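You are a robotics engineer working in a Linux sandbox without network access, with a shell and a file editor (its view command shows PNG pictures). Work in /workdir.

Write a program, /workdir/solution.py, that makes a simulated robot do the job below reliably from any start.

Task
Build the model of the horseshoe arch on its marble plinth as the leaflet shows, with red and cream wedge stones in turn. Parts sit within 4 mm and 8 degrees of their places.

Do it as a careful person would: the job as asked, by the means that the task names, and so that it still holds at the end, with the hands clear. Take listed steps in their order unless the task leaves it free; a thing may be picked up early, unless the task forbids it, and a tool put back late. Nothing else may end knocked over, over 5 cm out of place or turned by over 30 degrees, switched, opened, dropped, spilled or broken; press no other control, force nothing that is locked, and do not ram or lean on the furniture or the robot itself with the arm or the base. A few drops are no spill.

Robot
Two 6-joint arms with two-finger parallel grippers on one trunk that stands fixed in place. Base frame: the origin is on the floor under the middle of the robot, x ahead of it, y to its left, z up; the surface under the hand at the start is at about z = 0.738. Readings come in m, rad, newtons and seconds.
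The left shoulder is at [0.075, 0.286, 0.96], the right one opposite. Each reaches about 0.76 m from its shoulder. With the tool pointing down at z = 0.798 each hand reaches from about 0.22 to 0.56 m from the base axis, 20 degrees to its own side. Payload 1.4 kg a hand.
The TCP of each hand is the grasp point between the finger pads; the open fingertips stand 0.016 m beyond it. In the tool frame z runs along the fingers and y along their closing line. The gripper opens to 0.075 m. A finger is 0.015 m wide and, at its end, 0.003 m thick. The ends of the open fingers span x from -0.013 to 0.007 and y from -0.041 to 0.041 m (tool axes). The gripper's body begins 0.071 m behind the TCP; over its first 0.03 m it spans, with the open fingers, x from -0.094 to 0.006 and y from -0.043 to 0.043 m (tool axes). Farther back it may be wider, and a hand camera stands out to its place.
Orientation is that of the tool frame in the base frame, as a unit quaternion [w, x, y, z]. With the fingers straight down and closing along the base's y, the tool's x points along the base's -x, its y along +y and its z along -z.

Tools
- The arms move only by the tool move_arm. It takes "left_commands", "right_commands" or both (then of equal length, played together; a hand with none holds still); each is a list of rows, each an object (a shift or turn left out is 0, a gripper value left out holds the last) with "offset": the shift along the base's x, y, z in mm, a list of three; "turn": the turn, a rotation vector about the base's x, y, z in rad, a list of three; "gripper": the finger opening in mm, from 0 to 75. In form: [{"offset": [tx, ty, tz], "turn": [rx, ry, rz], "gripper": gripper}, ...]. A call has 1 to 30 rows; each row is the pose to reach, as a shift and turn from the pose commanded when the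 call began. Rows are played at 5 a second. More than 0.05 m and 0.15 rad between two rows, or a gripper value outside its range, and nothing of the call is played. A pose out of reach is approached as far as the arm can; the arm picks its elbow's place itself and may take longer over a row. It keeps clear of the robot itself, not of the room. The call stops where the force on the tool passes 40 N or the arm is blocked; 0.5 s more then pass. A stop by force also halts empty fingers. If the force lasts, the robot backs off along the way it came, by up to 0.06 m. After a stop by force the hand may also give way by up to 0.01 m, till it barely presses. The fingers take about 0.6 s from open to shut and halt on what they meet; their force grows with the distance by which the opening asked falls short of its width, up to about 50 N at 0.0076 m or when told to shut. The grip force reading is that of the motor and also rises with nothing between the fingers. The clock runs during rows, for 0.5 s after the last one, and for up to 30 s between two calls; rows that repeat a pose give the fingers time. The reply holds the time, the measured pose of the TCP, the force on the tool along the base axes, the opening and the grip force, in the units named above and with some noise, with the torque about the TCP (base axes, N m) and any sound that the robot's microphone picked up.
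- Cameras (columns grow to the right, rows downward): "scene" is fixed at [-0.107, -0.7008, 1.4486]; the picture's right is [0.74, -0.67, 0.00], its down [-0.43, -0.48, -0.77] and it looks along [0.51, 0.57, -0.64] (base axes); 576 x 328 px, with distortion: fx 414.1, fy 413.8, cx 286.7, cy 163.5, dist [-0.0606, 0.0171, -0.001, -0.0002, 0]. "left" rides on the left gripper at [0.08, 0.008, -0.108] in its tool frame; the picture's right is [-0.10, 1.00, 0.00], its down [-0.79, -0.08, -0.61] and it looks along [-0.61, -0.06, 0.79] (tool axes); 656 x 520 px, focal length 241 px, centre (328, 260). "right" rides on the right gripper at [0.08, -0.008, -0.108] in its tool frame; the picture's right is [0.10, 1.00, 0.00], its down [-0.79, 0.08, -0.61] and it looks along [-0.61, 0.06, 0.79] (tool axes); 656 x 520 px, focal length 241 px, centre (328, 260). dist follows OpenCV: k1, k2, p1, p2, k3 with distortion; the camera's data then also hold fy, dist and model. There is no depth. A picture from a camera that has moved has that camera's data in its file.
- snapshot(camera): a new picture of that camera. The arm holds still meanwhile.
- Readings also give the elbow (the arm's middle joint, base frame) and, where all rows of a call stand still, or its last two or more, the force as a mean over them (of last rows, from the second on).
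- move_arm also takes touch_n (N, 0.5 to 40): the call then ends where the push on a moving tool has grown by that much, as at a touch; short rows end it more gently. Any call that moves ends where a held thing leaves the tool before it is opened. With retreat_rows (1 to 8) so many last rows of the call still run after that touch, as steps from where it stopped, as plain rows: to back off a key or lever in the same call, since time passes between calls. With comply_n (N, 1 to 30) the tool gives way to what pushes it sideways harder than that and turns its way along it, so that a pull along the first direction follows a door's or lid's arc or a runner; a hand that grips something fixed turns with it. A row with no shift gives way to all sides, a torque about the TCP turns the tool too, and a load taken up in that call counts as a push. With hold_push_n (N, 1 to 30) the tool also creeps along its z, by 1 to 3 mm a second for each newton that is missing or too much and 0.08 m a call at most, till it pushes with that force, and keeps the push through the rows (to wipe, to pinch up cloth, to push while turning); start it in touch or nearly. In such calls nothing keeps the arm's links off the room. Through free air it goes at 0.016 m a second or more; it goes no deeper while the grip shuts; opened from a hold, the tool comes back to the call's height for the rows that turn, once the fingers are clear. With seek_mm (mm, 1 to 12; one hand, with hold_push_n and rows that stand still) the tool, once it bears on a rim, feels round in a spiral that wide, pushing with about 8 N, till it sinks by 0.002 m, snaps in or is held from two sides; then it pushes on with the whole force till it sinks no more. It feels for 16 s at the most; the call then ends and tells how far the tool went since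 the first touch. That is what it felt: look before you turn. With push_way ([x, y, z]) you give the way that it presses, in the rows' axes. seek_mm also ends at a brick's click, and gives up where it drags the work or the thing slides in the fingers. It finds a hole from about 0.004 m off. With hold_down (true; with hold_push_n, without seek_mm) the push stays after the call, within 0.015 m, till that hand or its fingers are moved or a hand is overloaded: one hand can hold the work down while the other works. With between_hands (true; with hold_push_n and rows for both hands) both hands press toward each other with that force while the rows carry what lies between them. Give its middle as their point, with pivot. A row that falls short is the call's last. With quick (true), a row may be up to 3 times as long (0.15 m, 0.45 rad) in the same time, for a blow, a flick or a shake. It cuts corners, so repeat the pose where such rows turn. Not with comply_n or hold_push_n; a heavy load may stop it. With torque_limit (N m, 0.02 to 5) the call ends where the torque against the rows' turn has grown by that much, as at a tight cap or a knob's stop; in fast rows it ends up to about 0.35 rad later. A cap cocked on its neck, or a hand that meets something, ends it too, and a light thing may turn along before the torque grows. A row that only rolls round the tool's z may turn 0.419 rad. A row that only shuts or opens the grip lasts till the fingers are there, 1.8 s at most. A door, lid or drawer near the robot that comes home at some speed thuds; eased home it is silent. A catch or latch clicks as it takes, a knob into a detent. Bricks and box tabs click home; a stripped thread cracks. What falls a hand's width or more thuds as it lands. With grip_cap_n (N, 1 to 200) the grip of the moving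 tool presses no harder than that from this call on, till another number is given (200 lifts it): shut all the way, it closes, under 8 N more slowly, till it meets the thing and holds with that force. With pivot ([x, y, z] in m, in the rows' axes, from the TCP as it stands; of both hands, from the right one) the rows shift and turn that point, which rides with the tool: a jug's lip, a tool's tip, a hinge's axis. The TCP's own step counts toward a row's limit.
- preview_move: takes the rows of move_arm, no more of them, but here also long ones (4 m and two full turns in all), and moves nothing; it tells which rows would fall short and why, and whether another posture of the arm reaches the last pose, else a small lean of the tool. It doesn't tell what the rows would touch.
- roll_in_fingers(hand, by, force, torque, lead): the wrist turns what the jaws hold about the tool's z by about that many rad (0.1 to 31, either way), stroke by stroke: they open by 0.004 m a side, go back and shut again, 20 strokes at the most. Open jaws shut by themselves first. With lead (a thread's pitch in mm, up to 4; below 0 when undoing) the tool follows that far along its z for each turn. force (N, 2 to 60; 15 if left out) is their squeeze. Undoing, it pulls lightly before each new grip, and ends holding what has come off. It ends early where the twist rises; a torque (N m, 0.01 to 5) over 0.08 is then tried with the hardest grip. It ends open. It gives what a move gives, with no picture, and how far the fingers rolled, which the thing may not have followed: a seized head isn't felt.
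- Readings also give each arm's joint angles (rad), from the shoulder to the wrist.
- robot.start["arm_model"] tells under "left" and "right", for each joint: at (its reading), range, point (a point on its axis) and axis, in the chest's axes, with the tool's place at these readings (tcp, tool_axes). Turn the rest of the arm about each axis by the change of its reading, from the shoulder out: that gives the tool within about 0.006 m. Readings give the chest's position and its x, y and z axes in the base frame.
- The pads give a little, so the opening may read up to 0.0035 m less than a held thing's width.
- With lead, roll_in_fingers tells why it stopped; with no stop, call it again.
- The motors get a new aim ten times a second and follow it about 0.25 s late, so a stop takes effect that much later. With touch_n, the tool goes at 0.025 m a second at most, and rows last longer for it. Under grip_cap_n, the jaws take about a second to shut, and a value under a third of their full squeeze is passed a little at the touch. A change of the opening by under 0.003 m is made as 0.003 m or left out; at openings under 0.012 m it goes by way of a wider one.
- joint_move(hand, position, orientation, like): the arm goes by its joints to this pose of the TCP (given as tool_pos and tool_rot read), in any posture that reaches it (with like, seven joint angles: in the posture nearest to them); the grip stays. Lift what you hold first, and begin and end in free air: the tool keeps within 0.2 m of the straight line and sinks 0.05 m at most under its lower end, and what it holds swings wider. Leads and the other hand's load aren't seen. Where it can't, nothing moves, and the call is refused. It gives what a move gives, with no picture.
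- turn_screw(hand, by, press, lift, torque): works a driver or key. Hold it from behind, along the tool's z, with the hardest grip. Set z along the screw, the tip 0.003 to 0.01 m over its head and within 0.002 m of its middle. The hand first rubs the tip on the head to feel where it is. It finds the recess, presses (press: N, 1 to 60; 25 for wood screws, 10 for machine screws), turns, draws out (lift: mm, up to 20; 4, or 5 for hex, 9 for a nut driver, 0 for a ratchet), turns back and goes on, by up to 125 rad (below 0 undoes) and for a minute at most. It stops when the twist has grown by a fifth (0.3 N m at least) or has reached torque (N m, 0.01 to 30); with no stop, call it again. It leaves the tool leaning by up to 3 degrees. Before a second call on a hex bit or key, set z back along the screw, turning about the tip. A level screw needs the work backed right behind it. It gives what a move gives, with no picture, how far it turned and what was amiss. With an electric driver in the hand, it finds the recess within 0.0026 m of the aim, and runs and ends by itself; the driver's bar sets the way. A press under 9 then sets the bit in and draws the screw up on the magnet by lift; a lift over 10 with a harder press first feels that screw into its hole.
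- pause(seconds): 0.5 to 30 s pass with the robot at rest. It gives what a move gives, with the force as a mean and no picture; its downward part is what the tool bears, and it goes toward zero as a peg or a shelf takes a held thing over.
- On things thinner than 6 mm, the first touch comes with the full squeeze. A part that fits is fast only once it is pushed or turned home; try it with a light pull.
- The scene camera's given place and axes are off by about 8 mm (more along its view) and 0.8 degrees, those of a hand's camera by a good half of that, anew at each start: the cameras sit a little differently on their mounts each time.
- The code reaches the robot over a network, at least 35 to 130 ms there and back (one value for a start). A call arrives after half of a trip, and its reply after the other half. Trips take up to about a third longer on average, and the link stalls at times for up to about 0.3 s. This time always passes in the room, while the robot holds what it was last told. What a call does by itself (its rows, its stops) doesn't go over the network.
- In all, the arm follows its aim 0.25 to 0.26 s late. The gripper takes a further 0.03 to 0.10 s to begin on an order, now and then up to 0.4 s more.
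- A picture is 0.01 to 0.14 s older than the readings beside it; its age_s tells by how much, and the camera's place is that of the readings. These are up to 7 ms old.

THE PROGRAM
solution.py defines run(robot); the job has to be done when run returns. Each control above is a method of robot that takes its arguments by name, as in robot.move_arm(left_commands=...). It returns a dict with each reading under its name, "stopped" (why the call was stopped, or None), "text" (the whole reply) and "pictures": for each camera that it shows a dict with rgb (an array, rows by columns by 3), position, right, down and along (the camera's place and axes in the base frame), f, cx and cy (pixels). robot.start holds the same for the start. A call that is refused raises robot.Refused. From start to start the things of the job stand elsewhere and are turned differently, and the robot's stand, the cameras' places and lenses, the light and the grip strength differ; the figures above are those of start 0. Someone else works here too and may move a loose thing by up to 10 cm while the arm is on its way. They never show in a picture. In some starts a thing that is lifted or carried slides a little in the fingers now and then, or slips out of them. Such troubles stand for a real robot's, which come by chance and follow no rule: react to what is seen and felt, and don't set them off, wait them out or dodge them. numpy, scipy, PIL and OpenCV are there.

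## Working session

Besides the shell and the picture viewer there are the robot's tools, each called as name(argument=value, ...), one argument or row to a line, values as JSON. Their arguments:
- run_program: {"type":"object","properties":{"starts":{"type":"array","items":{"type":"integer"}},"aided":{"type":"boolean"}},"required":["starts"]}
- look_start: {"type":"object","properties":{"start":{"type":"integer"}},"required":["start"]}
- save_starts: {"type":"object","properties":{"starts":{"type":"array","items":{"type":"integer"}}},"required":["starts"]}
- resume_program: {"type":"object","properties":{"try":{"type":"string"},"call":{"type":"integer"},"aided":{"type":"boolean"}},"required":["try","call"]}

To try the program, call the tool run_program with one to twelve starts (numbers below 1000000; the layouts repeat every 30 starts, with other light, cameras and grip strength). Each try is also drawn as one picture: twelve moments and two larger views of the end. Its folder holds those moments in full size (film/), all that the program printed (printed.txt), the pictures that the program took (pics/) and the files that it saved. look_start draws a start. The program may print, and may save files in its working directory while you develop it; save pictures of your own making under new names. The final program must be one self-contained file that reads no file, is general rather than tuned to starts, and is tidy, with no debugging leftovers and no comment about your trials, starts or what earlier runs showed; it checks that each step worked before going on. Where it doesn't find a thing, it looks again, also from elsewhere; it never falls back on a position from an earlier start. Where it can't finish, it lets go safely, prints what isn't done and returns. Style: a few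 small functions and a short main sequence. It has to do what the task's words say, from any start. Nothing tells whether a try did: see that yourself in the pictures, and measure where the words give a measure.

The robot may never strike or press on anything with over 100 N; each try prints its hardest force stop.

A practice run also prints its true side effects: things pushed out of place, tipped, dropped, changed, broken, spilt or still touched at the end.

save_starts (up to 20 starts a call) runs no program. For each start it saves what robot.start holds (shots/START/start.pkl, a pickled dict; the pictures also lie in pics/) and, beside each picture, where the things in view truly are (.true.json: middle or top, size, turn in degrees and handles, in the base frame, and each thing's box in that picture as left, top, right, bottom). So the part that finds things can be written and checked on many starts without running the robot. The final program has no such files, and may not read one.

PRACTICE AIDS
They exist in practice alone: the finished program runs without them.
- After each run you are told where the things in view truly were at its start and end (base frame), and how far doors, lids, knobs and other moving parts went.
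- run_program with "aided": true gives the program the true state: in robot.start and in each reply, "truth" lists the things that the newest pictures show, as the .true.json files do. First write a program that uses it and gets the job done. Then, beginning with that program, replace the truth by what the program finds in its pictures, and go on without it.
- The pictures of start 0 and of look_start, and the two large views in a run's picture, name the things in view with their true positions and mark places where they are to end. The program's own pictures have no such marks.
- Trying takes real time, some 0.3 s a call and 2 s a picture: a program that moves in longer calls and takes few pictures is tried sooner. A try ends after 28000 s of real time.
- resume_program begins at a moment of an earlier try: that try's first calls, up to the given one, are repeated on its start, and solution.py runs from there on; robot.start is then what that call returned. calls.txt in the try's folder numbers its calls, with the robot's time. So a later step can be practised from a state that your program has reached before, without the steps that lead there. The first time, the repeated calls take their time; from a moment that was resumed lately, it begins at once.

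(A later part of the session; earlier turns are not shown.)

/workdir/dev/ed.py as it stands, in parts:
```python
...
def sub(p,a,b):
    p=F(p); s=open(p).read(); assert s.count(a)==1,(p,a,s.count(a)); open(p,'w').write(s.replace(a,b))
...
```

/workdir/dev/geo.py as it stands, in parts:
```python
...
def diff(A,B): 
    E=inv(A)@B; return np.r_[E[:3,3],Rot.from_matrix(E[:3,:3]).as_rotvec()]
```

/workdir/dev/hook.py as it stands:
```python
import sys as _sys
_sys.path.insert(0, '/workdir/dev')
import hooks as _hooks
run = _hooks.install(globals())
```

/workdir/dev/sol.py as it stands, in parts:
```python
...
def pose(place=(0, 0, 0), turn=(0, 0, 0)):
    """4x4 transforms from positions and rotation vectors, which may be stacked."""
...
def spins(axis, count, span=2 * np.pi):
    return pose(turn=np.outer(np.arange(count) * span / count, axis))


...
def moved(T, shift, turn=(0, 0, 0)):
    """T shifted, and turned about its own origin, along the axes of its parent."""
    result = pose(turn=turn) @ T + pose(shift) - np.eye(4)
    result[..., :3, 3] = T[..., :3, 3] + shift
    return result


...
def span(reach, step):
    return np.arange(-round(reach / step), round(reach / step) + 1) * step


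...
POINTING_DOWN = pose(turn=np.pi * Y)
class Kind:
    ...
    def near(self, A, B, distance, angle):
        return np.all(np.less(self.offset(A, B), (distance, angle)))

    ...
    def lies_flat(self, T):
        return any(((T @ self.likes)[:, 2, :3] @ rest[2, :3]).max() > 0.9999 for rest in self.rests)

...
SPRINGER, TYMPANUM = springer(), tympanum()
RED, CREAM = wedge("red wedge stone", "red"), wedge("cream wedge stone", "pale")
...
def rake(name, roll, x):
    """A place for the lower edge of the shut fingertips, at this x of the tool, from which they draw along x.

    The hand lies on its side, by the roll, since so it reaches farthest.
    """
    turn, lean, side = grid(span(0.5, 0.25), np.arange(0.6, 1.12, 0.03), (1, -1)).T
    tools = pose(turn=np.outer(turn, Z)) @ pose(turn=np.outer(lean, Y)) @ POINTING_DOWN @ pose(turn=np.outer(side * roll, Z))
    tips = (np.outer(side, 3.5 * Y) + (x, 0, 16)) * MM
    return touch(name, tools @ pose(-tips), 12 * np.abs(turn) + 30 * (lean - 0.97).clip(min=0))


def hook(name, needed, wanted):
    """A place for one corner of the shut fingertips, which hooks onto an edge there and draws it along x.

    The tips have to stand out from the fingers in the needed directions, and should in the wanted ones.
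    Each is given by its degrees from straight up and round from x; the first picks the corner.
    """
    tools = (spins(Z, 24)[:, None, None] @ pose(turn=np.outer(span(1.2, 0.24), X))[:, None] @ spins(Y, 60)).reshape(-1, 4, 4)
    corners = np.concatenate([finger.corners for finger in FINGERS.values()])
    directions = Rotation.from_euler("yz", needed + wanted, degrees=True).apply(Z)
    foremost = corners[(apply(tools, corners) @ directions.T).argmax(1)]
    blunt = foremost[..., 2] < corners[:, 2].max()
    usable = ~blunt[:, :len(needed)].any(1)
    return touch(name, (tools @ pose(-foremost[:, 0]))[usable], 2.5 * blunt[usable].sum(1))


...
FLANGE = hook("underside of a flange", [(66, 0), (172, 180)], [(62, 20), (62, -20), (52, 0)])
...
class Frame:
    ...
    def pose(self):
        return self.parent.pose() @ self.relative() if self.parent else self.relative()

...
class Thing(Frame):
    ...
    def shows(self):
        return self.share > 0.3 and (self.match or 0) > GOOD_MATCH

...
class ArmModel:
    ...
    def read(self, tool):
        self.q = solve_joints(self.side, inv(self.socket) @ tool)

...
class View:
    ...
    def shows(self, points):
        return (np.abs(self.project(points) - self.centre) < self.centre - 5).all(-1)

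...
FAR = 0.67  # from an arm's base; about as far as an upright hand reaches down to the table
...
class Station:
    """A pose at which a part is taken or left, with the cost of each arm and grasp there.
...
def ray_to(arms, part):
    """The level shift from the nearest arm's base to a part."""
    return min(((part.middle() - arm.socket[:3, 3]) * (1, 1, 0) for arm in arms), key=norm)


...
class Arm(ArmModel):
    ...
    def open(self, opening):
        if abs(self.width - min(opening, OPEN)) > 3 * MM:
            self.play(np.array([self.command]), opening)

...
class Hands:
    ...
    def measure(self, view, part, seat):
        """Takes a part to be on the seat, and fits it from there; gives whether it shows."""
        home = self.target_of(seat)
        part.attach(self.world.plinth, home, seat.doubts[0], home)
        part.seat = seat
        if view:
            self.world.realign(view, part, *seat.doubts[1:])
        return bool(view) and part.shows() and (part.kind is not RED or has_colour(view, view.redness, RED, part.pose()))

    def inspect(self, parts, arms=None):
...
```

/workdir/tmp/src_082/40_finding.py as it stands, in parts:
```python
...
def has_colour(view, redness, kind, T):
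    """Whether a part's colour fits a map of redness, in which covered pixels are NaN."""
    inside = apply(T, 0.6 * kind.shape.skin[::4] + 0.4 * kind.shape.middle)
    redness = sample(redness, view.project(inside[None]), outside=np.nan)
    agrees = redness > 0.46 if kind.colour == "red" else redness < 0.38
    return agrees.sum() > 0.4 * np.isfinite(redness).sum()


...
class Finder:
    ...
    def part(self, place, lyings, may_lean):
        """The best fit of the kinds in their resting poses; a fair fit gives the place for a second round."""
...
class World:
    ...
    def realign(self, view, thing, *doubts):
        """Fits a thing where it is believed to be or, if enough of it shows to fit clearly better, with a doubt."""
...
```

```bash
cd /workdir/dev; for s in 40_finding:178 40_finding:373 50_planning:202 50_planning:307 50_planning:343 60_acting:139 60_acting:222 60_acting:225 60_acting:239 60_acting:286; do sed -n "${s#*:}p" src/${s%:*}.py; done; cat build.py; python - <<'E'
import ast,re,collections
src=open('/workdir/dev/sol.py').read()
tree=ast.parse(src)
words=collections.Counter(re.findall(r'[A-Za-z_]\w*',src))
names=set()
for n in ast.walk(tree):
    if isinstance(n,(ast.FunctionDef,ast.ClassDef)): names.add(n.name)
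    if isinstance(n,ast.Name) and isinstance(n.ctx,ast.Store): names.add(n.id)
    if isinstance(n,ast.Attribute) and isinstance(n.ctx,ast.Store): names.add(n.attr)
    if isinstance(n,ast.alias): names.add(n.asname or n.name)
    if isinstance(n,ast.arg): names.add(n.arg)
loads={n.id for n in ast.walk(tree) if isinstance(n,ast.Name) and isinstance(n.ctx,ast.Load)}|{n.attr for n in ast.walk(tree) if isinstance(n,ast.Attribute) and isinstance(n.ctx,ast.Load)}
print('never read:',sorted(names-loads))
for f in ast.walk(tree):
    if isinstance(f,ast.FunctionDef):
        st={n.id for n in ast.walk(f) if isinstance(n,ast.Name) and isinstance(n.ctx,ast.Store)}|{a.arg for a in f.args.args}
        ld={n.id for n in ast.walk(f) if isinstance(n,ast.Name) and isinstance(n.ctx,ast.Load)}
        u=st-ld-{'_','self'}
        if u: print(f.name,u)
E
```

```text
        """How far the points lie within the piece of table over which the things were laid out, made wider at its ends."""
            if old.kind is kind and kind.lies_flat(T) and kind.lies_flat(old.pose()) and kind.near(old.pose(), T, 1, 0.15):
    """A function that tells how much free table there is round points: where the things were laid out, or so much wider."""
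        stations.append(Station(FLANGE, hinge, arms, room, shifts @ hinge[:3, :3].T, 8 * around ** 2 if free else np.inf))
    if body[:, 2].max() < under[2] + 0.045 and norm(ray_to(arms, part)) + 2 * part.kind.shape.radius > FAR and not lever:
        rows = np.r_[0, np.max([shifts / strides, turns / 0.13, np.abs(np.diff(fine, axis=0)).max(1) / 0.17], 0).cumsum()]
        return list(map(self.part_in, {TYMPANUM: self.steps[3], RED: self.steps[4], CREAM: self.steps[4]}.get(seat.kind, [])))
        """A seat's pose in the plinth's frame: the panel enters where the springers are, the stones follow the panel."""
        return bool(view) and part.shows() and (part.kind is not RED or has_colour(view, view.redness, RED, part.pose()))
            return moved((moved(planned, (part.pose() - planned)[:3, 3]) if upright else part.pose()) @ square @ grasp, shift)
"""joins dev/src into dev/sol.py; with an argument also writes solution.py (final: plain; else with the dev hook)"""
import glob,sys
s=''.join(open(f).read() for f in sorted(glob.glob('/workdir/dev/src/*.py'))).rstrip()+'\n'
open('/workdir/dev/sol.py','w').write(s)
if len(sys.argv)>1:
    open('/workdir/solution.py','w').write(s if sys.argv[1]=='final' else s+'\n\n'+open('/workdir/dev/hook.py').read())
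never read: ['_', 'run']
```

```bash
cd /workdir/dev; export OMP_NUM_THREADS=1; sed -n 368,378p src/40_finding.py; python - <<'E'
from ed import *
sub(20,"""    tools = pose(turn=np.outer(turn, Z)) @ pose(turn=np.outer(lean, Y)) @ POINTING_DOWN @ pose(turn=np.outer(side * roll, Z))
""","""    leaning = pose(turn=np.outer(turn, Z)) @ pose(turn=np.outer(lean, Y)) @ POINTING_DOWN
    tools = leaning @ pose(turn=np.outer(side * roll, Z))
""")
sub(20,"""    tools = (spins(Z, 24)[:, None, None] @ pose(turn=np.outer(span(1.2, 0.24), X))[:, None] @ spins(Y, 60)).reshape(-1, 4, 4)
""","""    leans = pose(turn=np.outer(span(1.2, 0.24), X))
    tools = (spins(Z, 24)[:, None, None] @ leans[:, None] @ spins(Y, 60)).reshape(-1, 4, 4)
""")
sub(40,'"""How far the points lie within the piece of table over which the things were laid out, made wider at its ends."""','"""How far the points lie within the area over which the things were laid out, made wider at its ends."""')
sub(40,"""            if old.kind is kind and kind.lies_flat(T) and kind.lies_flat(old.pose()) and kind.near(old.pose(), T, 1, 0.15):
""","""            if old.kind is kind and all(map(kind.lies_flat, (T, old.pose()))) and kind.near(old.pose(), T, 1, 0.15):
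""")
sub(50,'"""A function that tells how much free table there is round points: where the things were laid out, or so much wider."""','"""A function that gives the free table round points: where the things were laid out, or so much wider."""')
sub(50,"""        stations.append(Station(FLANGE, hinge, arms, room, shifts @ hinge[:3, :3].T, 8 * around ** 2 if free else np.inf))
""","""        cost = 8 * around ** 2 if free else np.inf
        stations.append(Station(FLANGE, hinge, arms, room, shifts @ hinge[:3, :3].T, cost))
""")
sub(50,"""    if body[:, 2].max() < under[2] + 0.045 and norm(ray_to(arms, part)) + 2 * part.kind.shape.radius > FAR and not lever:
""","""    far = norm(ray_to(arms, part)) + 2 * part.kind.shape.radius > FAR
    if far and body[:, 2].max() < under[2] + 0.045 and not lever:
""")
sub(60,"""        rows = np.r_[0, np.max([shifts / strides, turns / 0.13, np.abs(np.diff(fine, axis=0)).max(1) / 0.17], 0).cumsum()]
""","""        swings = np.abs(np.diff(fine, axis=0)).max(1)
        rows = np.r_[0, np.max([shifts / strides, turns / 0.13, swings / 0.17], 0).cumsum()]
""")
sub(60,"""        return list(map(self.part_in, {TYMPANUM: self.steps[3], RED: self.steps[4], CREAM: self.steps[4]}.get(seat.kind, [])))
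""","""        seats = {TYMPANUM: self.steps[3], RED: self.steps[4], CREAM: self.steps[4]}.get(seat.kind, [])
        return list(map(self.part_in, seats))
""")
sub(60,'''"""A seat's pose in the plinth's frame: the panel enters where the springers are, the stones follow the panel."""''','''"""A seat's pose in the plinth's frame: the panel enters where the springers are, the stones follow it."""''')
sub(60,"""        if view:
            self.world.realign(view, part, *seat.doubts[1:])
        return bool(view) and part.shows() and (part.kind is not RED or has_colour(view, view.redness, RED, part.pose()))
""","""        if not view:
            return False
        self.world.realign(view, part, *seat.doubts[1:])
        return part.shows() and (part.kind is not RED or has_colour(view, view.redness, RED, part.pose()))
""")
sub(60,"""            return moved((moved(planned, (part.pose() - planned)[:3, 3]) if upright else part.pose()) @ square @ grasp, shift)
""","""            now = moved(planned, (part.pose() - planned)[:3, 3]) if upright else part.pose()
            return moved(now @ square @ grasp, shift)
""")
E
awk 'length>120 {print FILENAME": "FNR": "length}' src/*.py; cp cfg0.json cfg.json; python build.py x; python -c "import sol"; ls /workdir/STOP; df -h /workdir | tail -1
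```

```text
        """Notes a part that was found, unless what was thought to be there fits as well."""
        there = [old for old in self.loose() if norm((old.middle() - apply(T, kind.shape.middle))[:2]) < 0.022]
        for old in there:
            if (old.match or 0) > score - 0.03:
                return old
            if old.kind is kind and kind.lies_flat(T) and kind.lies_flat(old.pose()) and kind.near(old.pose(), T, 1, 0.15):
                old.attach(None, moved(old.pose(), (T - old.pose())[:3, 3]), 3 * ON_TABLE)
                return old
        part = Thing(self.belief, kind, T, 6 * (ON_TABLE if kind.lies_flat(T) else LEANING))
        for old in there:
            part.seen_from += old.seen_from
/dev/vda        252G   27G   55G  33% /
ls: cannot access '/workdir/STOP': No such file or directory
```

```bash
cd /workdir/dev; cat src/30_belief.py src/40_finding.py | grep -nE '#|"""' | cut -c1-150
```

```text
1:# ---------------------------------------------------------------- what is known, and how well
4:    """One Gaussian over the errors of everything that is estimated, in slots of six."""
24:        """Adds doubt, given in mm and mrad."""
28:        """A matrix that turns unit noise into errors with this covariance."""
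37:    """An estimated pose that rides on a parent; with no parent it stands in the world."""
44:        """The errors count along and about the axes of the hinge, a pose in the parent's frame."""
56:        """The world twist (shift, turn) of this frame for each number in the belief."""
68:        self.seat, self.astray = None, False  # astray: found to be off its seat
69:        self.picks = self.pushes = self.balks = 0  # balks: setbacks since it was taken
70:        self.match, self.share = None, 0  # how well and how much of it the last picture showed
71:        self.judged_from = np.inf  # the distance from which its kind was last told
81:        faint = self.kind.round and isinstance(self.parent, ArmModel)  # the fingers hide its clearest edges
85:        """Whether it is near enough to its seat; the depth, which pictures tell worst, counts least.
88:        """
95:        """Whether it is a low stone that a push toward the panel would bring nearer to its seat."""
113:    """Where an arm and its camera truly are, given the readings."""
131:        """Takes the posture from a picture; the play and the small errors are new each time."""
140:        """Whether no picture has told the arm's errors yet."""
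164:        """The readings at which the tool truly has the poses T, the sag left aside."""
168:        """The shapes of the hand, with their poses, that block its own camera's view."""
173:# ---------------------------------------------------------------- pictures
184:    """A picture of a hand camera, prepared for finding edges and colours in it."""
210:        """Whether points of the table are near and steep enough to tell parts apart there."""
214:        """How the pixels of the points move for each of the six parts of a world twist."""
221:        """Pixels, normals and flow of the edge points in sight, and the share that is in sight."""
225:            margin = 0.3 * MM if blind in FINGERS.values() else -0.8 * MM  # parts that touch share their edges
238:        """For each point, the distance along its normal to the likeliest edge, and its clearness."""
244:        offset += 0.16 * np.sign(slope[:, 1:-1, 0])  # blur pushes an edge toward its dark side
251:        """Moves the points, by flow @ z with z of unit prior, onto edges.
254:        """
267:        """Like fit, for points that may be many pixels off: tries out the main ways to move."""
286:    """How well an outline is borne out, with weight on the direction in which it is worst."""
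292:# ---------------------------------------------------------------- finding things
296:ON_TABLE, LEANING = np.array([(1, 1, 0, 0, 0, 20), (1, 1, 0.7, 20, 20, 20)])  # doubts, in mm and mrad
300:    """Points just inside and just outside the large face of the plinth or the leaflet."""
310:    """Whether a part's colour fits a map of redness, in which covered pixels are NaN."""
318:    """A map of the table's colour, from one that also shows parts and gaps."""
324:    """Looks in one picture for things that stand on the table and are not known yet."""
332:                               for width in (3, 7)])  # for small and for large outlines
337:        """Takes what a known shape hides out of the search."""
350:        """Fits a pose to the edges; gives the match, the pose and the share that is in sight."""
366:        """The best fit of the plinth or the leaflet among the shifted poses, or None."""
379:        """Colours and places of the spots that differ from the table; cells is a 2-D grid."""
393:        """Slides a pose over the table to where most edges agree with it."""
405:        """Whether the colour fits, and whether a cream stone's top is bright and has no bore."""
415:        """Fits of a part that lies in this way near the place, as (match, kind, pose, share in sight)."""
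428:        """The best fit of the kinds in their resting poses; a fair fit gives the place for a second round."""
445:    """The things on the table, kept up to date by every picture."""
451:        self.ground, self.reserved = [], []  # where the table is known to be, and is to be kept free
453:        self.upset = False  # whether parts may lie otherwise than they were laid out
469:        """How far the points lie within the area over which the things were laid out, made wider at its ends."""
475:        """Whether the last picture, on the whole, bore out the plinth and what is built on it."""
493:        """Notes that the plinth was moved by the shift at the point x of its long axis."""
505:        """For each thing in sight: pixels, normals, flow for the whitened errors, and weights."""
521:        """Fits the things to the picture together, and learns from those that match."""
552:        """Fits a thing where it is believed to be or, if enough of it shows to fit clearly better, with a doubt."""
566:        """Finds the plinth at first, or again after it was moved; its x points to the robot's right."""
589:        """Finds the leaflet, which stands somewhere behind the plinth."""
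601:        """Tells anew what the doubted parts are, and adds the parts that were not known."""
613:        """The kinds of that colour, each with the resting poses that it may have."""
618:        """Checks a loose part from close by, where another kind or pose may turn out to fit clearly better."""
628:        """Looks for lost parts where the table is not their background: on the plinth and at the leaflet's foot."""
638:        """Looks for a lost stone that has tumbled into the panel's groove at its seat."""
649:        """Adds the part that lies at the place in one of these ways, if there is one."""
659:        """Notes a part that was found, unless what was thought to be there fits as well."""
675:        """Brings everything that stands on the table up to date with a new picture."""
```

```bash
cd /workdir/dev; export OMP_NUM_THREADS=1; cat cfg.json | cut -c1-80; grep -n "0.06, 0.28\|range(22)" ../solution.py; tail -8 ../solution.py; ls ../runs | tail -3; mkdir -p ../tmp/src_084; cp src/*.py ../tmp/src_084/
```

```text
{"max_time": 4500, "trace": ["survey", "look_at", "inspect", "pick", "place", "a
1592:    stands += [(home @ pose(-y * Y), 8 + 20 * y) for y in np.arange(0.06, 0.28, 0.01)
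2243:            for _ in range(22):
    builder.persist(builder.clear_hands, 1)
    builder.report()


import sys as _sys
_sys.path.insert(0, '/workdir/dev')
import hooks as _hooks
run = _hooks.install(globals())
083_start2066
083_start21
083_start28
```

run_program(
  starts=[2049,360,361,362,363,364,365,366,367,368,369,370],
)

```text
start 2049: the program ran to its end; ended at 1276 s after 559 calls; force stops 0; side effects: none; picture: runs/084_start2049/film.png
truly, at the start (base frame, m): marble plinth middle [0.711, 0.023, 0.829], turned -94.0 degrees; column foot middle [0.739, 0.408, 0.757], turned -171.0 degrees; column shaft middle [0.658, 0.274, 0.784], turned 12.0 degrees; column capital middle [0.729, 0.274, 0.761], turned -117.0 degrees; springer block middle [0.581, 0.127, 0.767], turned 172.0 degrees; column foot middle [0.583, -0.331, 0.757], turned -49.0 degrees; column shaft middle [0.715, -0.416, 0.784], turned 92.0 degrees; column capital middle [0.59, -0.25, 0.761], turned 106.0 degrees; springer block middle [0.694, -0.322, 0.767], turned 146.0 degrees; tympanum panel middle [0.494, 0.439, 0.794], turned -82.0 degrees; red wedge stone middle [0.501, 0.186, 0.762], turned -93.0 degrees; cream wedge stone middle [0.58, -0.03, 0.762], turned -56.0 degrees; red wedge stone middle [0.673, 0.346, 0.762], turned -102.0 degrees; cream wedge stone middle [0.63, -0.16, 0.762], turned -89.0 degrees; red wedge stone middle [0.512, 0.003, 0.762], turned -76.0 degrees; cream wedge stone middle [0.566, 0.224, 0.762], turned -58.0 degrees
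truly, at the end (base frame, m): marble plinth middle [0.494, 0.038, 0.829], turned -95.0 degrees; column foot middle [0.501, 0.11, 0.779], turned 158.0 degrees; column shaft middle [0.501, 0.11, 0.822], turned 35.0 degrees; column capital middle [0.501, 0.11, 0.869], turned -137.0 degrees; springer block middle [0.641, 0.193, 0.767], turned 54.0 degrees; column foot middle [0.487, -0.033, 0.779], turned -157.0 degrees; column shaft middle [0.487, -0.034, 0.822], turned 125.0 degrees; column capital middle [0.487, -0.034, 0.869], turned 145.0 degrees; springer block middle [0.487, -0.03, 0.899], turned -96.0 degrees; tympanum panel middle [0.494, 0.439, 0.794], turned -82.0 degrees; red wedge stone middle [0.502, 0.286, 0.762], turned -2.0 degrees; cream wedge stone middle [0.487, 0.216, 0.762], turned -1.0 degrees; red wedge stone middle [0.673, 0.346, 0.762], turned -102.0 degrees; cream wedge stone middle [0.63, -0.16, 0.762], turned -89.0 degrees; red wedge stone middle [0.673, -0.231, 0.762], turned 179.0 degrees; cream wedge stone middle [0.562, 0.227, 0.762], turned -58.0 degrees
4 setbacks; calls 559 pics 151 cpu 234 MB 287 real 1462; Not in place: springer block, tympanum panel, red wedge stone, red wedge stone, cream wedge stone, cream wedge stone, red wedge stone, red wedge stone, cream wedge stone, cream wedge stone, red wedge stone

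start 360: the program ran to its end; ended at 1330 s after 584 calls; force stops 0; side effects: none; picture: runs/084_start360/film.png
truly, at the start (base frame, m): marble plinth middle [0.475, -0.041, 0.827], turned 88.0 degrees; column foot middle [0.228, 0.153, 0.755], turned -4.0 degrees; column shaft middle [0.297, -0.111, 0.782], turned -164.0 degrees; column capital middle [0.319, 0.173, 0.759], turned 177.0 degrees; springer block middle [0.588, 0.163, 0.765], turned 98.0 degrees; column foot middle [0.558, -0.441, 0.755], turned -87.0 degrees; column shaft middle [0.418, -0.517, 0.782], turned -31.0 degrees; column capital middle [0.407, -0.227, 0.759], turned -112.0 degrees; springer block middle [0.375, -0.37, 0.765], turned -90.0 degrees; tympanum panel middle [0.506, 0.279, 0.792], turned 20.0 degrees; red wedge stone middle [0.243, 0.079, 0.76], turned -70.0 degrees; cream wedge stone middle [0.338, -0.203, 0.76], turned -78.0 degrees; red wedge stone middle [0.481, 0.166, 0.76], turned -64.0 degrees; cream wedge stone middle [0.337, -0.277, 0.76], turned -79.0 degrees; red wedge stone middle [0.361, -0.052, 0.76], turned -58.0 degrees; cream wedge stone middle [0.387, 0.066, 0.76], turned -92.0 degrees
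truly, at the end (base frame, m): marble plinth middle [0.475, -0.041, 0.827], turned 88.0 degrees; column foot middle [0.477, 0.031, 0.777], turned 144.0 degrees; column shaft middle [0.473, -0.113, 0.82], turned 115.0 degrees; column capital middle [0.477, 0.031, 0.867], turned -123.0 degrees; springer block middle [0.477, 0.027, 0.897], turned 88.0 degrees; column foot middle [0.473, -0.113, 0.777], turned 166.0 degrees; column shaft middle [0.477, 0.031, 0.82], turned 43.0 degrees; column capital middle [0.472, -0.113, 0.867], turned -98.0 degrees; springer block middle [0.472, -0.109, 0.897], turned -92.0 degrees; tympanum panel middle [0.475, -0.04, 0.932], turned -92.0 degrees; red wedge stone middle [0.474, -0.041, 0.989], turned -92.0 degrees; cream wedge stone middle [0.475, -0.015, 0.984], turned 88.0 degrees; red wedge stone middle [0.477, 0.033, 0.928], turned -92.0 degrees; cream wedge stone middle [0.473, -0.105, 0.952], turned -91.0 degrees; red wedge stone middle [0.473, -0.088, 0.971], turned -91.0 degrees; cream wedge stone middle [0.473, -0.066, 0.984], turned 88.0 degrees
4 setbacks; calls 584 pics 201 cpu 265 MB 273 real 1608; The arch is built.

start 361: the program ran to its end; ended at 1117 s after 526 calls; force stops 0; side effects: none; picture: runs/084_start361/film.png
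truly, at the start (base frame, m): marble plinth middle [0.447, -0.021, 0.828], turned -95.0 degrees; column foot middle [0.582, 0.044, 0.756], turned -99.0 degrees; column shaft middle [0.546, 0.324, 0.783], turned 74.0 degrees; column capital middle [0.48, 0.362, 0.76], turned -179.0 degrees; springer block middle [0.611, 0.193, 0.766], turned 98.0 degrees; column foot middle [0.51, -0.407, 0.756], turned 81.0 degrees; column shaft middle [0.37, -0.371, 0.783], turned -121.0 degrees; column capital middle [0.514, -0.343, 0.76], turned 96.0 degrees; springer block middle [0.372, -0.453, 0.766], turned -112.0 degrees; tympanum panel middle [0.325, 0.33, 0.793], turned 11.0 degrees; red wedge stone middle [0.313, 0.151, 0.761], turned -74.0 degrees; cream wedge stone middle [0.44, -0.251, 0.761], turned -57.0 degrees; red wedge stone middle [0.55, 0.225, 0.761], turned -90.0 degrees; cream wedge stone middle [0.311, -0.282, 0.761], turned -117.0 degrees; red wedge stone middle [0.341, -0.132, 0.761], turned -100.0 degrees; cream wedge stone middle [0.384, 0.208, 0.761], turned -118.0 degrees
truly, at the end (base frame, m): marble plinth middle [0.447, -0.021, 0.828], turned -95.0 degrees; column foot middle [0.454, 0.051, 0.778], turned -91.0 degrees; column shaft middle [0.454, 0.051, 0.821], turned 38.0 degrees; column capital middle [0.454, 0.051, 0.868], turned 102.0 degrees; springer block middle [0.453, 0.046, 0.898], turned 84.0 degrees; column foot middle [0.441, -0.093, 0.778], turned 115.0 degrees; column shaft middle [0.441, -0.092, 0.821], turned -46.0 degrees; column capital middle [0.441, -0.094, 0.868], turned 131.0 degrees; springer block middle [0.441, -0.089, 0.898], turned -95.0 degrees; tympanum panel middle [0.446, -0.022, 0.933], turned 85.0 degrees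; red wedge stone middle [0.453, 0.051, 0.929], turned -95.0 degrees; cream wedge stone middle [0.448, 0.003, 0.985], turned 85.0 degrees; red wedge stone middle [0.441, -0.069, 0.973], turned 85.0 degrees; cream wedge stone middle [0.44, -0.086, 0.953], turned -95.0 degrees; red wedge stone middle [0.439, -0.095, 0.929], turned -95.0 degrees; cream wedge stone middle [0.443, -0.047, 0.985], turned 85.0 degrees
2 setbacks; calls 526 pics 185 cpu 174 MB 270 real 1310; The arch is built.

start 362: the program ran to its end; ended at 1347 s after 613 calls; force stops 0; side effects: none; picture: runs/084_start362/film.png
truly, at the start (base frame, m): marble plinth middle [0.524, 0.047, 0.827], turned -125.0 degrees; column foot middle [0.528, 0.404, 0.755], turned 124.0 degrees; column shaft middle [0.435, 0.453, 0.782], turned -6.0 degrees; column capital middle [0.703, 0.401, 0.759], turned -175.0 degrees; springer block middle [0.488, 0.231, 0.765], turned -147.0 degrees; column foot middle [0.387, -0.338, 0.755], turned 179.0 degrees; column shaft middle [0.622, -0.165, 0.782], turned 109.0 degrees; column capital middle [0.636, -0.225, 0.759], turned 172.0 degrees; springer block middle [0.487, -0.139, 0.765], turned 59.0 degrees; tympanum panel middle [0.432, 0.538, 0.791], turned -159.0 degrees; red wedge stone middle [0.358, 0.217, 0.759], turned -110.0 degrees; cream wedge stone middle [0.396, -0.14, 0.759], turned -82.0 degrees; red wedge stone middle [0.629, 0.322, 0.759], turned -123.0 degrees; cream wedge stone middle [0.426, -0.248, 0.759], turned -110.0 degrees; red wedge stone middle [0.336, 0.019, 0.759], turned -74.0 degrees; cream wedge stone middle [0.455, 0.315, 0.759], turned -107.0 degrees
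truly, at the end (base frame, m): marble plinth middle [0.489, 0.066, 0.827], turned -143.0 degrees; column foot middle [0.545, 0.11, 0.777], turned -47.0 degrees; column shaft middle [0.431, 0.023, 0.82], turned -65.0 degrees; column capital middle [0.545, 0.11, 0.867], turned 153.0 degrees; springer block middle [0.434, 0.025, 0.897], turned -143.0 degrees; column foot middle [0.431, 0.022, 0.777], turned 81.0 degrees; column shaft middle [0.545, 0.11, 0.82], turned 118.0 degrees; column capital middle [0.431, 0.022, 0.867], turned -155.0 degrees; springer block middle [0.542, 0.107, 0.897], turned 37.0 degrees; tympanum panel middle [0.488, 0.067, 0.931], turned -143.0 degrees; red wedge stone middle [0.547, 0.112, 0.927], turned -142.0 degrees; cream wedge stone middle [0.509, 0.081, 0.984], turned 37.0 degrees; red wedge stone middle [0.45, 0.038, 0.971], turned -143.0 degrees; cream wedge stone middle [0.437, 0.028, 0.951], turned -143.0 degrees; red wedge stone middle [0.488, 0.066, 0.988], turned 37.0 degrees; cream wedge stone middle [0.539, 0.106, 0.951], turned -142.0 degrees
0 setbacks; calls 613 pics 205 cpu 218 MB 270 real 1547; The arch is built.

start 363: the program ran to its end; ended at 1599 s after 745 calls; force stops 0; side effects: none; picture: runs/084_start363/film.png
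truly, at the start (base frame, m): marble plinth middle [0.605, 0.116, 0.82], turned -84.0 degrees; column foot middle [0.584, 0.389, 0.748], turned -99.0 degrees; column shaft middle [0.393, 0.157, 0.775], turned 53.0 degrees; column capital middle [0.647, 0.544, 0.753], turned -156.0 degrees; springer block middle [0.5, 0.45, 0.758], turned -152.0 degrees; column foot middle [0.719, -0.263, 0.748], turned -75.0 degrees; column shaft middle [0.563, -0.122, 0.775], turned 64.0 degrees; column capital middle [0.639, -0.168, 0.753], turned -146.0 degrees; springer block middle [0.561, -0.206, 0.758], turned 109.0 degrees; tympanum panel middle [0.478, 0.583, 0.785], turned 141.0 degrees; red wedge stone middle [0.465, 0.278, 0.753], turned -118.0 degrees; cream wedge stone middle [0.45, 0.036, 0.753], turned -63.0 degrees; red wedge stone middle [0.636, 0.342, 0.753], turned -95.0 degrees; cream wedge stone middle [0.487, -0.165, 0.753], turned -81.0 degrees; red wedge stone middle [0.461, 0.13, 0.753], turned -74.0 degrees; cream wedge stone middle [0.567, 0.31, 0.753], turned -120.0 degrees
truly, at the end (base frame, m): marble plinth middle [0.495, 0.109, 0.82], turned -85.0 degrees; column foot middle [0.489, 0.181, 0.77], turned -122.0 degrees; column shaft middle [0.489, 0.181, 0.813], turned 72.0 degrees; column capital middle [0.489, 0.181, 0.86], turned 135.0 degrees; springer block middle [0.489, 0.176, 0.89], turned 96.0 degrees; column foot middle [0.501, 0.036, 0.77], turned -42.0 degrees; column shaft middle [0.501, 0.036, 0.813], turned 75.0 degrees; column capital middle [0.501, 0.036, 0.86], turned -142.0 degrees; springer block middle [0.501, 0.041, 0.89], turned -85.0 degrees; tympanum panel middle [0.495, 0.109, 0.925], turned 95.0 degrees; red wedge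 stone middle [0.489, 0.182, 0.921], turned -85.0 degrees; cream wedge stone middle [0.501, 0.045, 0.945], turned -85.0 degrees; red wedge stone middle [0.496, 0.109, 0.982], turned 95.0 degrees; cream wedge stone middle [0.492, 0.134, 0.977], turned 95.0 degrees; red wedge stone middle [0.499, 0.061, 0.965], turned -85.0 degrees; cream wedge stone middle [0.497, 0.083, 0.977], turned 96.0 degrees
1 setbacks; calls 745 pics 236 cpu 230 MB 280 real 1751; The arch is built.

start 364: the program ran to its end; ended at 1389 s after 634 calls; force stops 0; side effects: none; picture: runs/084_start364/film.png
truly, at the start (base frame, m): marble plinth middle [0.551, 0.003, 0.814], turned -92.0 degrees; column foot middle [0.516, 0.494, 0.742], turned -80.0 degrees; column shaft middle [0.362, 0.273, 0.769], turned 56.0 degrees; column capital middle [0.553, 0.28, 0.746], turned -128.0 degrees; springer block middle [0.593, 0.453, 0.752], turned 34.0 degrees; column foot middle [0.552, -0.191, 0.742], turned 99.0 degrees; column shaft middle [0.608, -0.39, 0.769], turned -106.0 degrees; column capital middle [0.575, -0.29, 0.746], turned -58.0 degrees; springer block middle [0.591, -0.477, 0.752], turned 55.0 degrees; tympanum panel middle [0.447, 0.312, 0.779], turned 115.0 degrees; red wedge stone middle [0.397, 0.153, 0.747], turned -102.0 degrees; cream wedge stone middle [0.466, -0.211, 0.747], turned -109.0 degrees; red wedge stone middle [0.558, 0.188, 0.747], turned -79.0 degrees; cream wedge stone middle [0.381, -0.289, 0.747], turned -104.0 degrees; red wedge stone middle [0.412, -0.05, 0.747], turned -83.0 degrees; cream wedge stone middle [0.458, 0.174, 0.747], turned -95.0 degrees
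truly, at the end (base frame, m): marble plinth middle [0.511, 0.001, 0.814], turned -92.0 degrees; column foot middle [0.513, 0.073, 0.764], turned -128.0 degrees; column shaft middle [0.513, 0.073, 0.807], turned 109.0 degrees; column capital middle [0.514, 0.073, 0.854], turned -172.0 degrees; springer block middle [0.508, -0.067, 0.884], turned -93.0 degrees; column foot middle [0.508, -0.071, 0.764], turned 99.0 degrees; column shaft middle [0.508, -0.072, 0.807], turned -61.0 degrees; column capital middle [0.508, -0.072, 0.854], turned -27.0 degrees; springer block middle [0.513, 0.068, 0.884], turned 88.0 degrees; tympanum panel middle [0.511, 0.0, 0.919], turned 88.0 degrees; red wedge stone middle [0.514, 0.075, 0.915], turned -92.0 degrees; cream wedge stone middle [0.508, -0.064, 0.939], turned -92.0 degrees; red wedge stone middle [0.509, -0.047, 0.959], turned -92.0 degrees; cream wedge stone middle [0.511, 0.026, 0.971], turned 88.0 degrees; red wedge stone middle [0.512, 0.048, 0.958], turned 88.0 degrees; cream wedge stone middle [0.51, -0.025, 0.971], turned 88.0 degrees
0 setbacks; calls 634 pics 213 cpu 217 MB 293 real 1635; The arch is built.

start 365: the program ran to its end; ended at 1342 s after 607 calls; force stops 0; side effects: none; picture: runs/084_start365/film.png
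truly, at the start (base frame, m): marble plinth middle [0.475, 0.083, 0.818], turned -85.0 degrees; column foot middle [0.576, 0.05, 0.746], turned -113.0 degrees; column shaft middle [0.574, 0.22, 0.773], turned 67.0 degrees; column capital middle [0.47, 0.344, 0.75], turned 169.0 degrees; springer block middle [0.556, 0.428, 0.756], turned -134.0 degrees; column foot middle [0.656, -0.071, 0.746], turned 139.0 degrees; column shaft middle [0.468, -0.308, 0.773], turned 70.0 degrees; column capital middle [0.685, -0.238, 0.75], turned -138.0 degrees; springer block middle [0.537, -0.23, 0.756], turned 53.0 degrees; tympanum panel middle [0.312, 0.389, 0.782], turned -87.0 degrees; red wedge stone middle [0.327, 0.274, 0.751], turned -92.0 degrees; cream wedge stone middle [0.45, -0.104, 0.751], turned -119.0 degrees; red wedge stone middle [0.55, 0.294, 0.751], turned -112.0 degrees; cream wedge stone middle [0.463, -0.228, 0.751], turned -88.0 degrees; red wedge stone middle [0.368, 0.039, 0.751], turned -55.0 degrees; cream wedge stone middle [0.338, 0.197, 0.751], turned -103.0 degrees
truly, at the end (base frame, m): marble plinth middle [0.475, 0.083, 0.818], turned -85.0 degrees; column foot middle [0.469, 0.155, 0.768], turned -124.0 degrees; column shaft middle [0.469, 0.155, 0.811], turned 51.0 degrees; column capital middle [0.469, 0.155, 0.858], turned 118.0 degrees; springer block middle [0.469, 0.151, 0.888], turned 94.0 degrees; column foot middle [0.482, 0.012, 0.768], turned 154.0 degrees; column shaft middle [0.481, 0.012, 0.811], turned 107.0 degrees; column capital middle [0.482, 0.012, 0.858], turned -136.0 degrees; springer block middle [0.481, 0.015, 0.888], turned -83.0 degrees; tympanum panel middle [0.474, 0.083, 0.923], turned 95.0 degrees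; red wedge stone middle [0.467, 0.156, 0.919], turned -85.0 degrees; cream wedge stone middle [0.476, 0.058, 0.975], turned -85.0 degrees; red wedge stone middle [0.47, 0.13, 0.962], turned -85.0 degrees; cream wedge stone middle [0.48, 0.019, 0.942], turned -85.0 degrees; red wedge stone middle [0.478, 0.036, 0.962], turned -85.0 degrees; cream wedge stone middle [0.469, 0.147, 0.943], turned -85.0 degrees
4 setbacks; calls 607 pics 217 cpu 253 MB 255 real 1647; The arch is built.

start 366: the program ran to its end; ended at 1136 s after 534 calls; force stops 0; side effects: none; picture: runs/084_start366/film.png
truly, at the start (base frame, m): marble plinth middle [0.479, -0.019, 0.817], turned -100.0 degrees; column foot middle [0.447, 0.36, 0.745], turned 95.0 degrees; column shaft middle [0.499, 0.238, 0.772], turned -129.0 degrees; column capital middle [0.599, 0.031, 0.749], turned 4.0 degrees; springer block middle [0.749, 0.371, 0.755], turned 1.0 degrees; column foot middle [0.51, -0.349, 0.745], turned -5.0 degrees; column shaft middle [0.679, -0.267, 0.772], turned 134.0 degrees; column capital middle [0.613, -0.175, 0.749], turned -88.0 degrees; springer block middle [0.469, -0.533, 0.755], turned 105.0 degrees; tympanum panel middle [0.543, 0.39, 0.782], turned -128.0 degrees; red wedge stone middle [0.37, 0.238, 0.75], turned -129.0 degrees; cream wedge stone middle [0.452, -0.204, 0.75], turned -98.0 degrees; red wedge stone middle [0.643, 0.166, 0.75], turned -89.0 degrees; cream wedge stone middle [0.33, -0.268, 0.75], turned -106.0 degrees; red wedge stone middle [0.35, -0.041, 0.75], turned -81.0 degrees; cream wedge stone middle [0.423, 0.175, 0.75], turned -93.0 degrees
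truly, at the end (base frame, m): marble plinth middle [0.479, -0.019, 0.817], turned -100.0 degrees; column foot middle [0.492, 0.052, 0.767], turned 64.0 degrees; column shaft middle [0.491, 0.052, 0.81], turned -146.0 degrees; column capital middle [0.491, 0.052, 0.857], turned 12.0 degrees; springer block middle [0.49, 0.048, 0.887], turned 81.0 degrees; column foot middle [0.467, -0.09, 0.767], turned 26.0 degrees; column shaft middle [0.467, -0.09, 0.81], turned 170.0 degrees; column capital middle [0.467, -0.091, 0.857], turned -81.0 degrees; springer block middle [0.468, -0.086, 0.887], turned -100.0 degrees; tympanum panel middle [0.479, -0.019, 0.922], turned 81.0 degrees; red wedge stone middle [0.491, 0.053, 0.918], turned -99.0 degrees; cream wedge stone middle [0.469, -0.083, 0.942], turned -99.0 degrees; red wedge stone middle [0.479, -0.019, 0.979], turned -99.0 degrees; cream wedge stone middle [0.483, 0.006, 0.974], turned 81.0 degrees; red wedge stone middle [0.472, -0.066, 0.961], turned -99.0 degrees; cream wedge stone middle [0.475, -0.044, 0.974], turned 81.0 degrees
1 setbacks; calls 534 pics 186 cpu 183 MB 273 real 1403; The arch is built.

start 367: the program ran to its end; ended at 1179 s after 563 calls; force stops 0; side effects: none; picture: runs/084_start367/film.png
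truly, at the start (base frame, m): marble plinth middle [0.474, 0.026, 0.825], turned -96.0 degrees; column foot middle [0.446, 0.279, 0.753], turned -150.0 degrees; column shaft middle [0.532, 0.213, 0.78], turned -132.0 degrees; column capital middle [0.424, 0.381, 0.757], turned 118.0 degrees; springer block middle [0.65, 0.408, 0.763], turned 107.0 degrees; column foot middle [0.424, -0.337, 0.753], turned -118.0 degrees; column shaft middle [0.532, -0.158, 0.78], turned 53.0 degrees; column capital middle [0.481, -0.222, 0.757], turned -177.0 degrees; springer block middle [0.353, -0.37, 0.763], turned 127.0 degrees; tympanum panel middle [0.319, 0.313, 0.789], turned -80.0 degrees; red wedge stone middle [0.31, 0.158, 0.758], turned -67.0 degrees; cream wedge stone middle [0.415, -0.164, 0.758], turned -99.0 degrees; red wedge stone middle [0.569, 0.28, 0.758], turned -102.0 degrees; cream wedge stone middle [0.405, -0.249, 0.758], turned -123.0 degrees; red wedge stone middle [0.479, -0.156, 0.758], turned -68.0 degrees; cream wedge stone middle [0.396, 0.198, 0.758], turned -82.0 degrees
truly, at the end (base frame, m): marble plinth middle [0.474, 0.026, 0.825], turned -96.0 degrees; column shaft middle [0.481, 0.098, 0.818], turned -149.0 degrees; column capital middle [0.481, 0.098, 0.865], turned 109.0 degrees; springer block middle [0.481, 0.093, 0.895], turned 84.0 degrees; column foot middle [0.466, -0.046, 0.775], turned 116.0 degrees; column shaft middle [0.466, -0.045, 0.818], turned 64.0 degrees; column capital middle [0.466, -0.046, 0.865], turned -165.0 degrees; springer block middle [0.467, -0.042, 0.895], turned -96.0 degrees; tympanum panel middle [0.474, 0.025, 0.929], turned -96.0 degrees; red wedge stone middle [0.481, 0.098, 0.926], turned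 -97.0 degrees; cream wedge stone middle [0.471, 0.0, 0.982], turned 84.0 degrees; red wedge stone middle [0.468, -0.022, 0.969], turned 84.0 degrees; cream wedge stone middle [0.467, -0.039, 0.949], turned -96.0 degrees; red wedge stone middle [0.479, 0.072, 0.969], turned 83.0 degrees; cream wedge stone middle [0.481, 0.089, 0.949], turned -97.0 degrees; red wedge stone middle [0.474, 0.025, 0.986], turned 84.0 degrees
0 setbacks; calls 563 pics 198 cpu 160 MB 274 real 1418; The arch is built.

start 368: the program ran to its end; ended at 1526 s after 652 calls; force stops 0; side effects: none; picture: runs/084_start368/film.png
truly, at the start (base frame, m): marble plinth middle [0.498, -0.049, 0.818], turned -104.0 degrees; column foot middle [0.547, 0.173, 0.746], turned 56.0 degrees; column shaft middle [0.434, 0.363, 0.773], turned -95.0 degrees; column capital middle [0.586, 0.268, 0.751], turned 89.0 degrees; springer block middle [0.509, 0.381, 0.756], turned 8.0 degrees; column foot middle [0.606, -0.15, 0.746], turned -178.0 degrees; column shaft middle [0.626, -0.238, 0.773], turned 34.0 degrees; column capital middle [0.362, -0.198, 0.751], turned 8.0 degrees; springer block middle [0.459, -0.414, 0.756], turned -165.0 degrees; tympanum panel middle [0.351, 0.39, 0.783], turned 67.0 degrees; red wedge stone middle [0.447, 0.246, 0.751], turned -86.0 degrees; cream wedge stone middle [0.467, -0.272, 0.751], turned -118.0 degrees; red wedge stone middle [0.517, 0.256, 0.751], turned -83.0 degrees; cream wedge stone middle [0.366, -0.292, 0.751], turned -116.0 degrees; red wedge stone middle [0.387, -0.065, 0.751], turned -78.0 degrees; cream wedge stone middle [0.427, 0.168, 0.751], turned -102.0 degrees
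truly, at the end (base frame, m): marble plinth middle [0.498, -0.049, 0.818], turned -104.0 degrees; column foot middle [0.516, 0.02, 0.768], turned 29.0 degrees; column shaft middle [0.516, 0.021, 0.811], turned -111.0 degrees; column capital middle [0.516, 0.021, 0.858], turned 60.0 degrees; springer block middle [0.515, 0.017, 0.888], turned 77.0 degrees; column foot middle [0.48, -0.12, 0.768], turned -41.0 degrees; column shaft middle [0.48, -0.119, 0.811], turned 43.0 degrees; column capital middle [0.48, -0.119, 0.858], turned 14.0 degrees; springer block middle [0.482, -0.115, 0.888], turned -104.0 degrees; tympanum panel middle [0.498, -0.05, 0.923], turned -104.0 degrees; red wedge stone middle [0.515, 0.022, 0.919], turned -104.0 degrees; cream wedge stone middle [0.504, -0.025, 0.975], turned 76.0 degrees; red wedge stone middle [0.499, -0.05, 0.98], turned -104.0 degrees; cream wedge stone middle [0.484, -0.112, 0.943], turned -104.0 degrees; red wedge stone middle [0.487, -0.096, 0.963], turned 76.0 degrees; cream wedge stone middle [0.492, -0.074, 0.975], turned -104.0 degrees
4 setbacks; calls 652 pics 227 cpu 329 MB 283 real 1855; The arch is built.

start 369: the program ran to its end; ended at 1286 s after 570 calls; force stops 0; side effects: none; picture: runs/084_start369/film.png
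truly, at the start (base frame, m): marble plinth middle [0.461, 0.027, 0.816], turned -94.0 degrees; column foot middle [0.489, 0.412, 0.744], turned -171.0 degrees; column shaft middle [0.408, 0.278, 0.771], turned 12.0 degrees; column capital middle [0.479, 0.278, 0.748], turned -117.0 degrees; springer block middle [0.331, 0.131, 0.754], turned 172.0 degrees; column foot middle [0.333, -0.327, 0.744], turned -49.0 degrees; column shaft middle [0.465, -0.412, 0.771], turned 92.0 degrees; column capital middle [0.34, -0.246, 0.748], turned 106.0 degrees; springer block middle [0.444, -0.318, 0.754], turned 146.0 degrees; tympanum panel middle [0.244, 0.443, 0.78], turned -82.0 degrees; red wedge stone middle [0.251, 0.19, 0.748], turned -93.0 degrees; cream wedge stone middle [0.33, -0.025, 0.748], turned -56.0 degrees; red wedge stone middle [0.423, 0.35, 0.748], turned -102.0 degrees; cream wedge stone middle [0.38, -0.156, 0.748], turned -89.0 degrees; red wedge stone middle [0.262, 0.007, 0.748], turned -76.0 degrees; cream wedge stone middle [0.316, 0.228, 0.748], turned -58.0 degrees
truly, at the end (base frame, m): marble plinth middle [0.461, 0.027, 0.816], turned -94.0 degrees; column foot middle [0.466, 0.098, 0.766], turned 141.0 degrees; column shaft middle [0.466, 0.099, 0.809], turned -19.0 degrees; column capital middle [0.465, 0.099, 0.856], turned -149.0 degrees; springer block middle [0.465, 0.094, 0.886], turned 87.0 degrees; column foot middle [0.456, -0.045, 0.766], turned -166.0 degrees; column shaft middle [0.456, -0.045, 0.809], turned 135.0 degrees; column capital middle [0.456, -0.045, 0.856], turned 24.0 degrees; springer block middle [0.456, -0.041, 0.886], turned -94.0 degrees; tympanum panel middle [0.46, 0.027, 0.92], turned 86.0 degrees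; red wedge stone middle [0.46, 0.027, 0.977], turned -94.0 degrees; cream wedge stone middle [0.462, 0.052, 0.973], turned 86.0 degrees; red wedge stone middle [0.465, 0.1, 0.916], turned -94.0 degrees; cream wedge stone middle [0.456, -0.037, 0.94], turned -94.0 degrees; red wedge stone middle [0.456, -0.02, 0.96], turned -94.0 degrees; cream wedge stone middle [0.465, 0.091, 0.94], turned -94.0 degrees
3 setbacks; calls 570 pics 198 cpu 227 MB 272 real 1532; The arch is built.

start 370: the program ran to its end; ended at 1425 s after 669 calls; force stops 0; side effects: none; picture: runs/084_start370/film.png
truly, at the start (base frame, m): marble plinth middle [0.537, 0.043, 0.816], turned -98.0 degrees; column foot middle [0.754, 0.336, 0.744], turned 72.0 degrees; column shaft middle [0.616, -0.06, 0.771], turned 74.0 degrees; column capital middle [0.492, 0.419, 0.748], turned 36.0 degrees; springer block middle [0.461, 0.313, 0.754], turned 68.0 degrees; column foot middle [0.522, -0.237, 0.744], turned -102.0 degrees; column shaft middle [0.488, -0.368, 0.771], turned -4.0 degrees; column capital middle [0.343, -0.22, 0.748], turned 53.0 degrees; springer block middle [0.589, -0.323, 0.754], turned -116.0 degrees; tympanum panel middle [0.63, 0.392, 0.781], turned -109.0 degrees; red wedge stone middle [0.439, 0.156, 0.749], turned -86.0 degrees; cream wedge stone middle [0.451, -0.204, 0.749], turned -127.0 degrees; red wedge stone middle [0.575, 0.255, 0.749], turned -128.0 degrees; cream wedge stone middle [0.462, -0.307, 0.749], turned -117.0 degrees; red wedge stone middle [0.493, -0.131, 0.749], turned -90.0 degrees; cream wedge stone middle [0.441, 0.243, 0.749], turned -96.0 degrees
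truly, at the end (base frame, m): marble plinth middle [0.527, 0.057, 0.816], turned -86.0 degrees; column foot middle [0.52, 0.129, 0.766], turned 44.0 degrees; column shaft middle [0.52, 0.128, 0.809], turned 63.0 degrees; column capital middle [0.521, 0.129, 0.856], turned -6.0 degrees; springer block middle [0.521, 0.125, 0.886], turned 93.0 degrees; column foot middle [0.531, -0.015, 0.766], turned -93.0 degrees; column shaft middle [0.532, -0.015, 0.809], turned 46.0 degrees; column capital middle [0.532, -0.015, 0.856], turned 136.0 degrees; springer block middle [0.531, -0.011, 0.886], turned -85.0 degrees; tympanum panel middle [0.526, 0.056, 0.921], turned 95.0 degrees; red wedge stone middle [0.519, 0.131, 0.917], turned -85.0 degrees; cream wedge stone middle [0.53, -0.008, 0.941], turned 95.0 degrees; red wedge stone middle [0.525, 0.056, 0.978], turned 95.0 degrees; cream wedge stone middle [0.528, 0.031, 0.973], turned 95.0 degrees; red wedge stone middle [0.529, 0.008, 0.96], turned -85.0 degrees; cream wedge stone middle [0.52, 0.12, 0.94], turned -85.0 degrees
1 setbacks; calls 669 pics 228 cpu 222 MB 287 real 1647; The arch is built.
```

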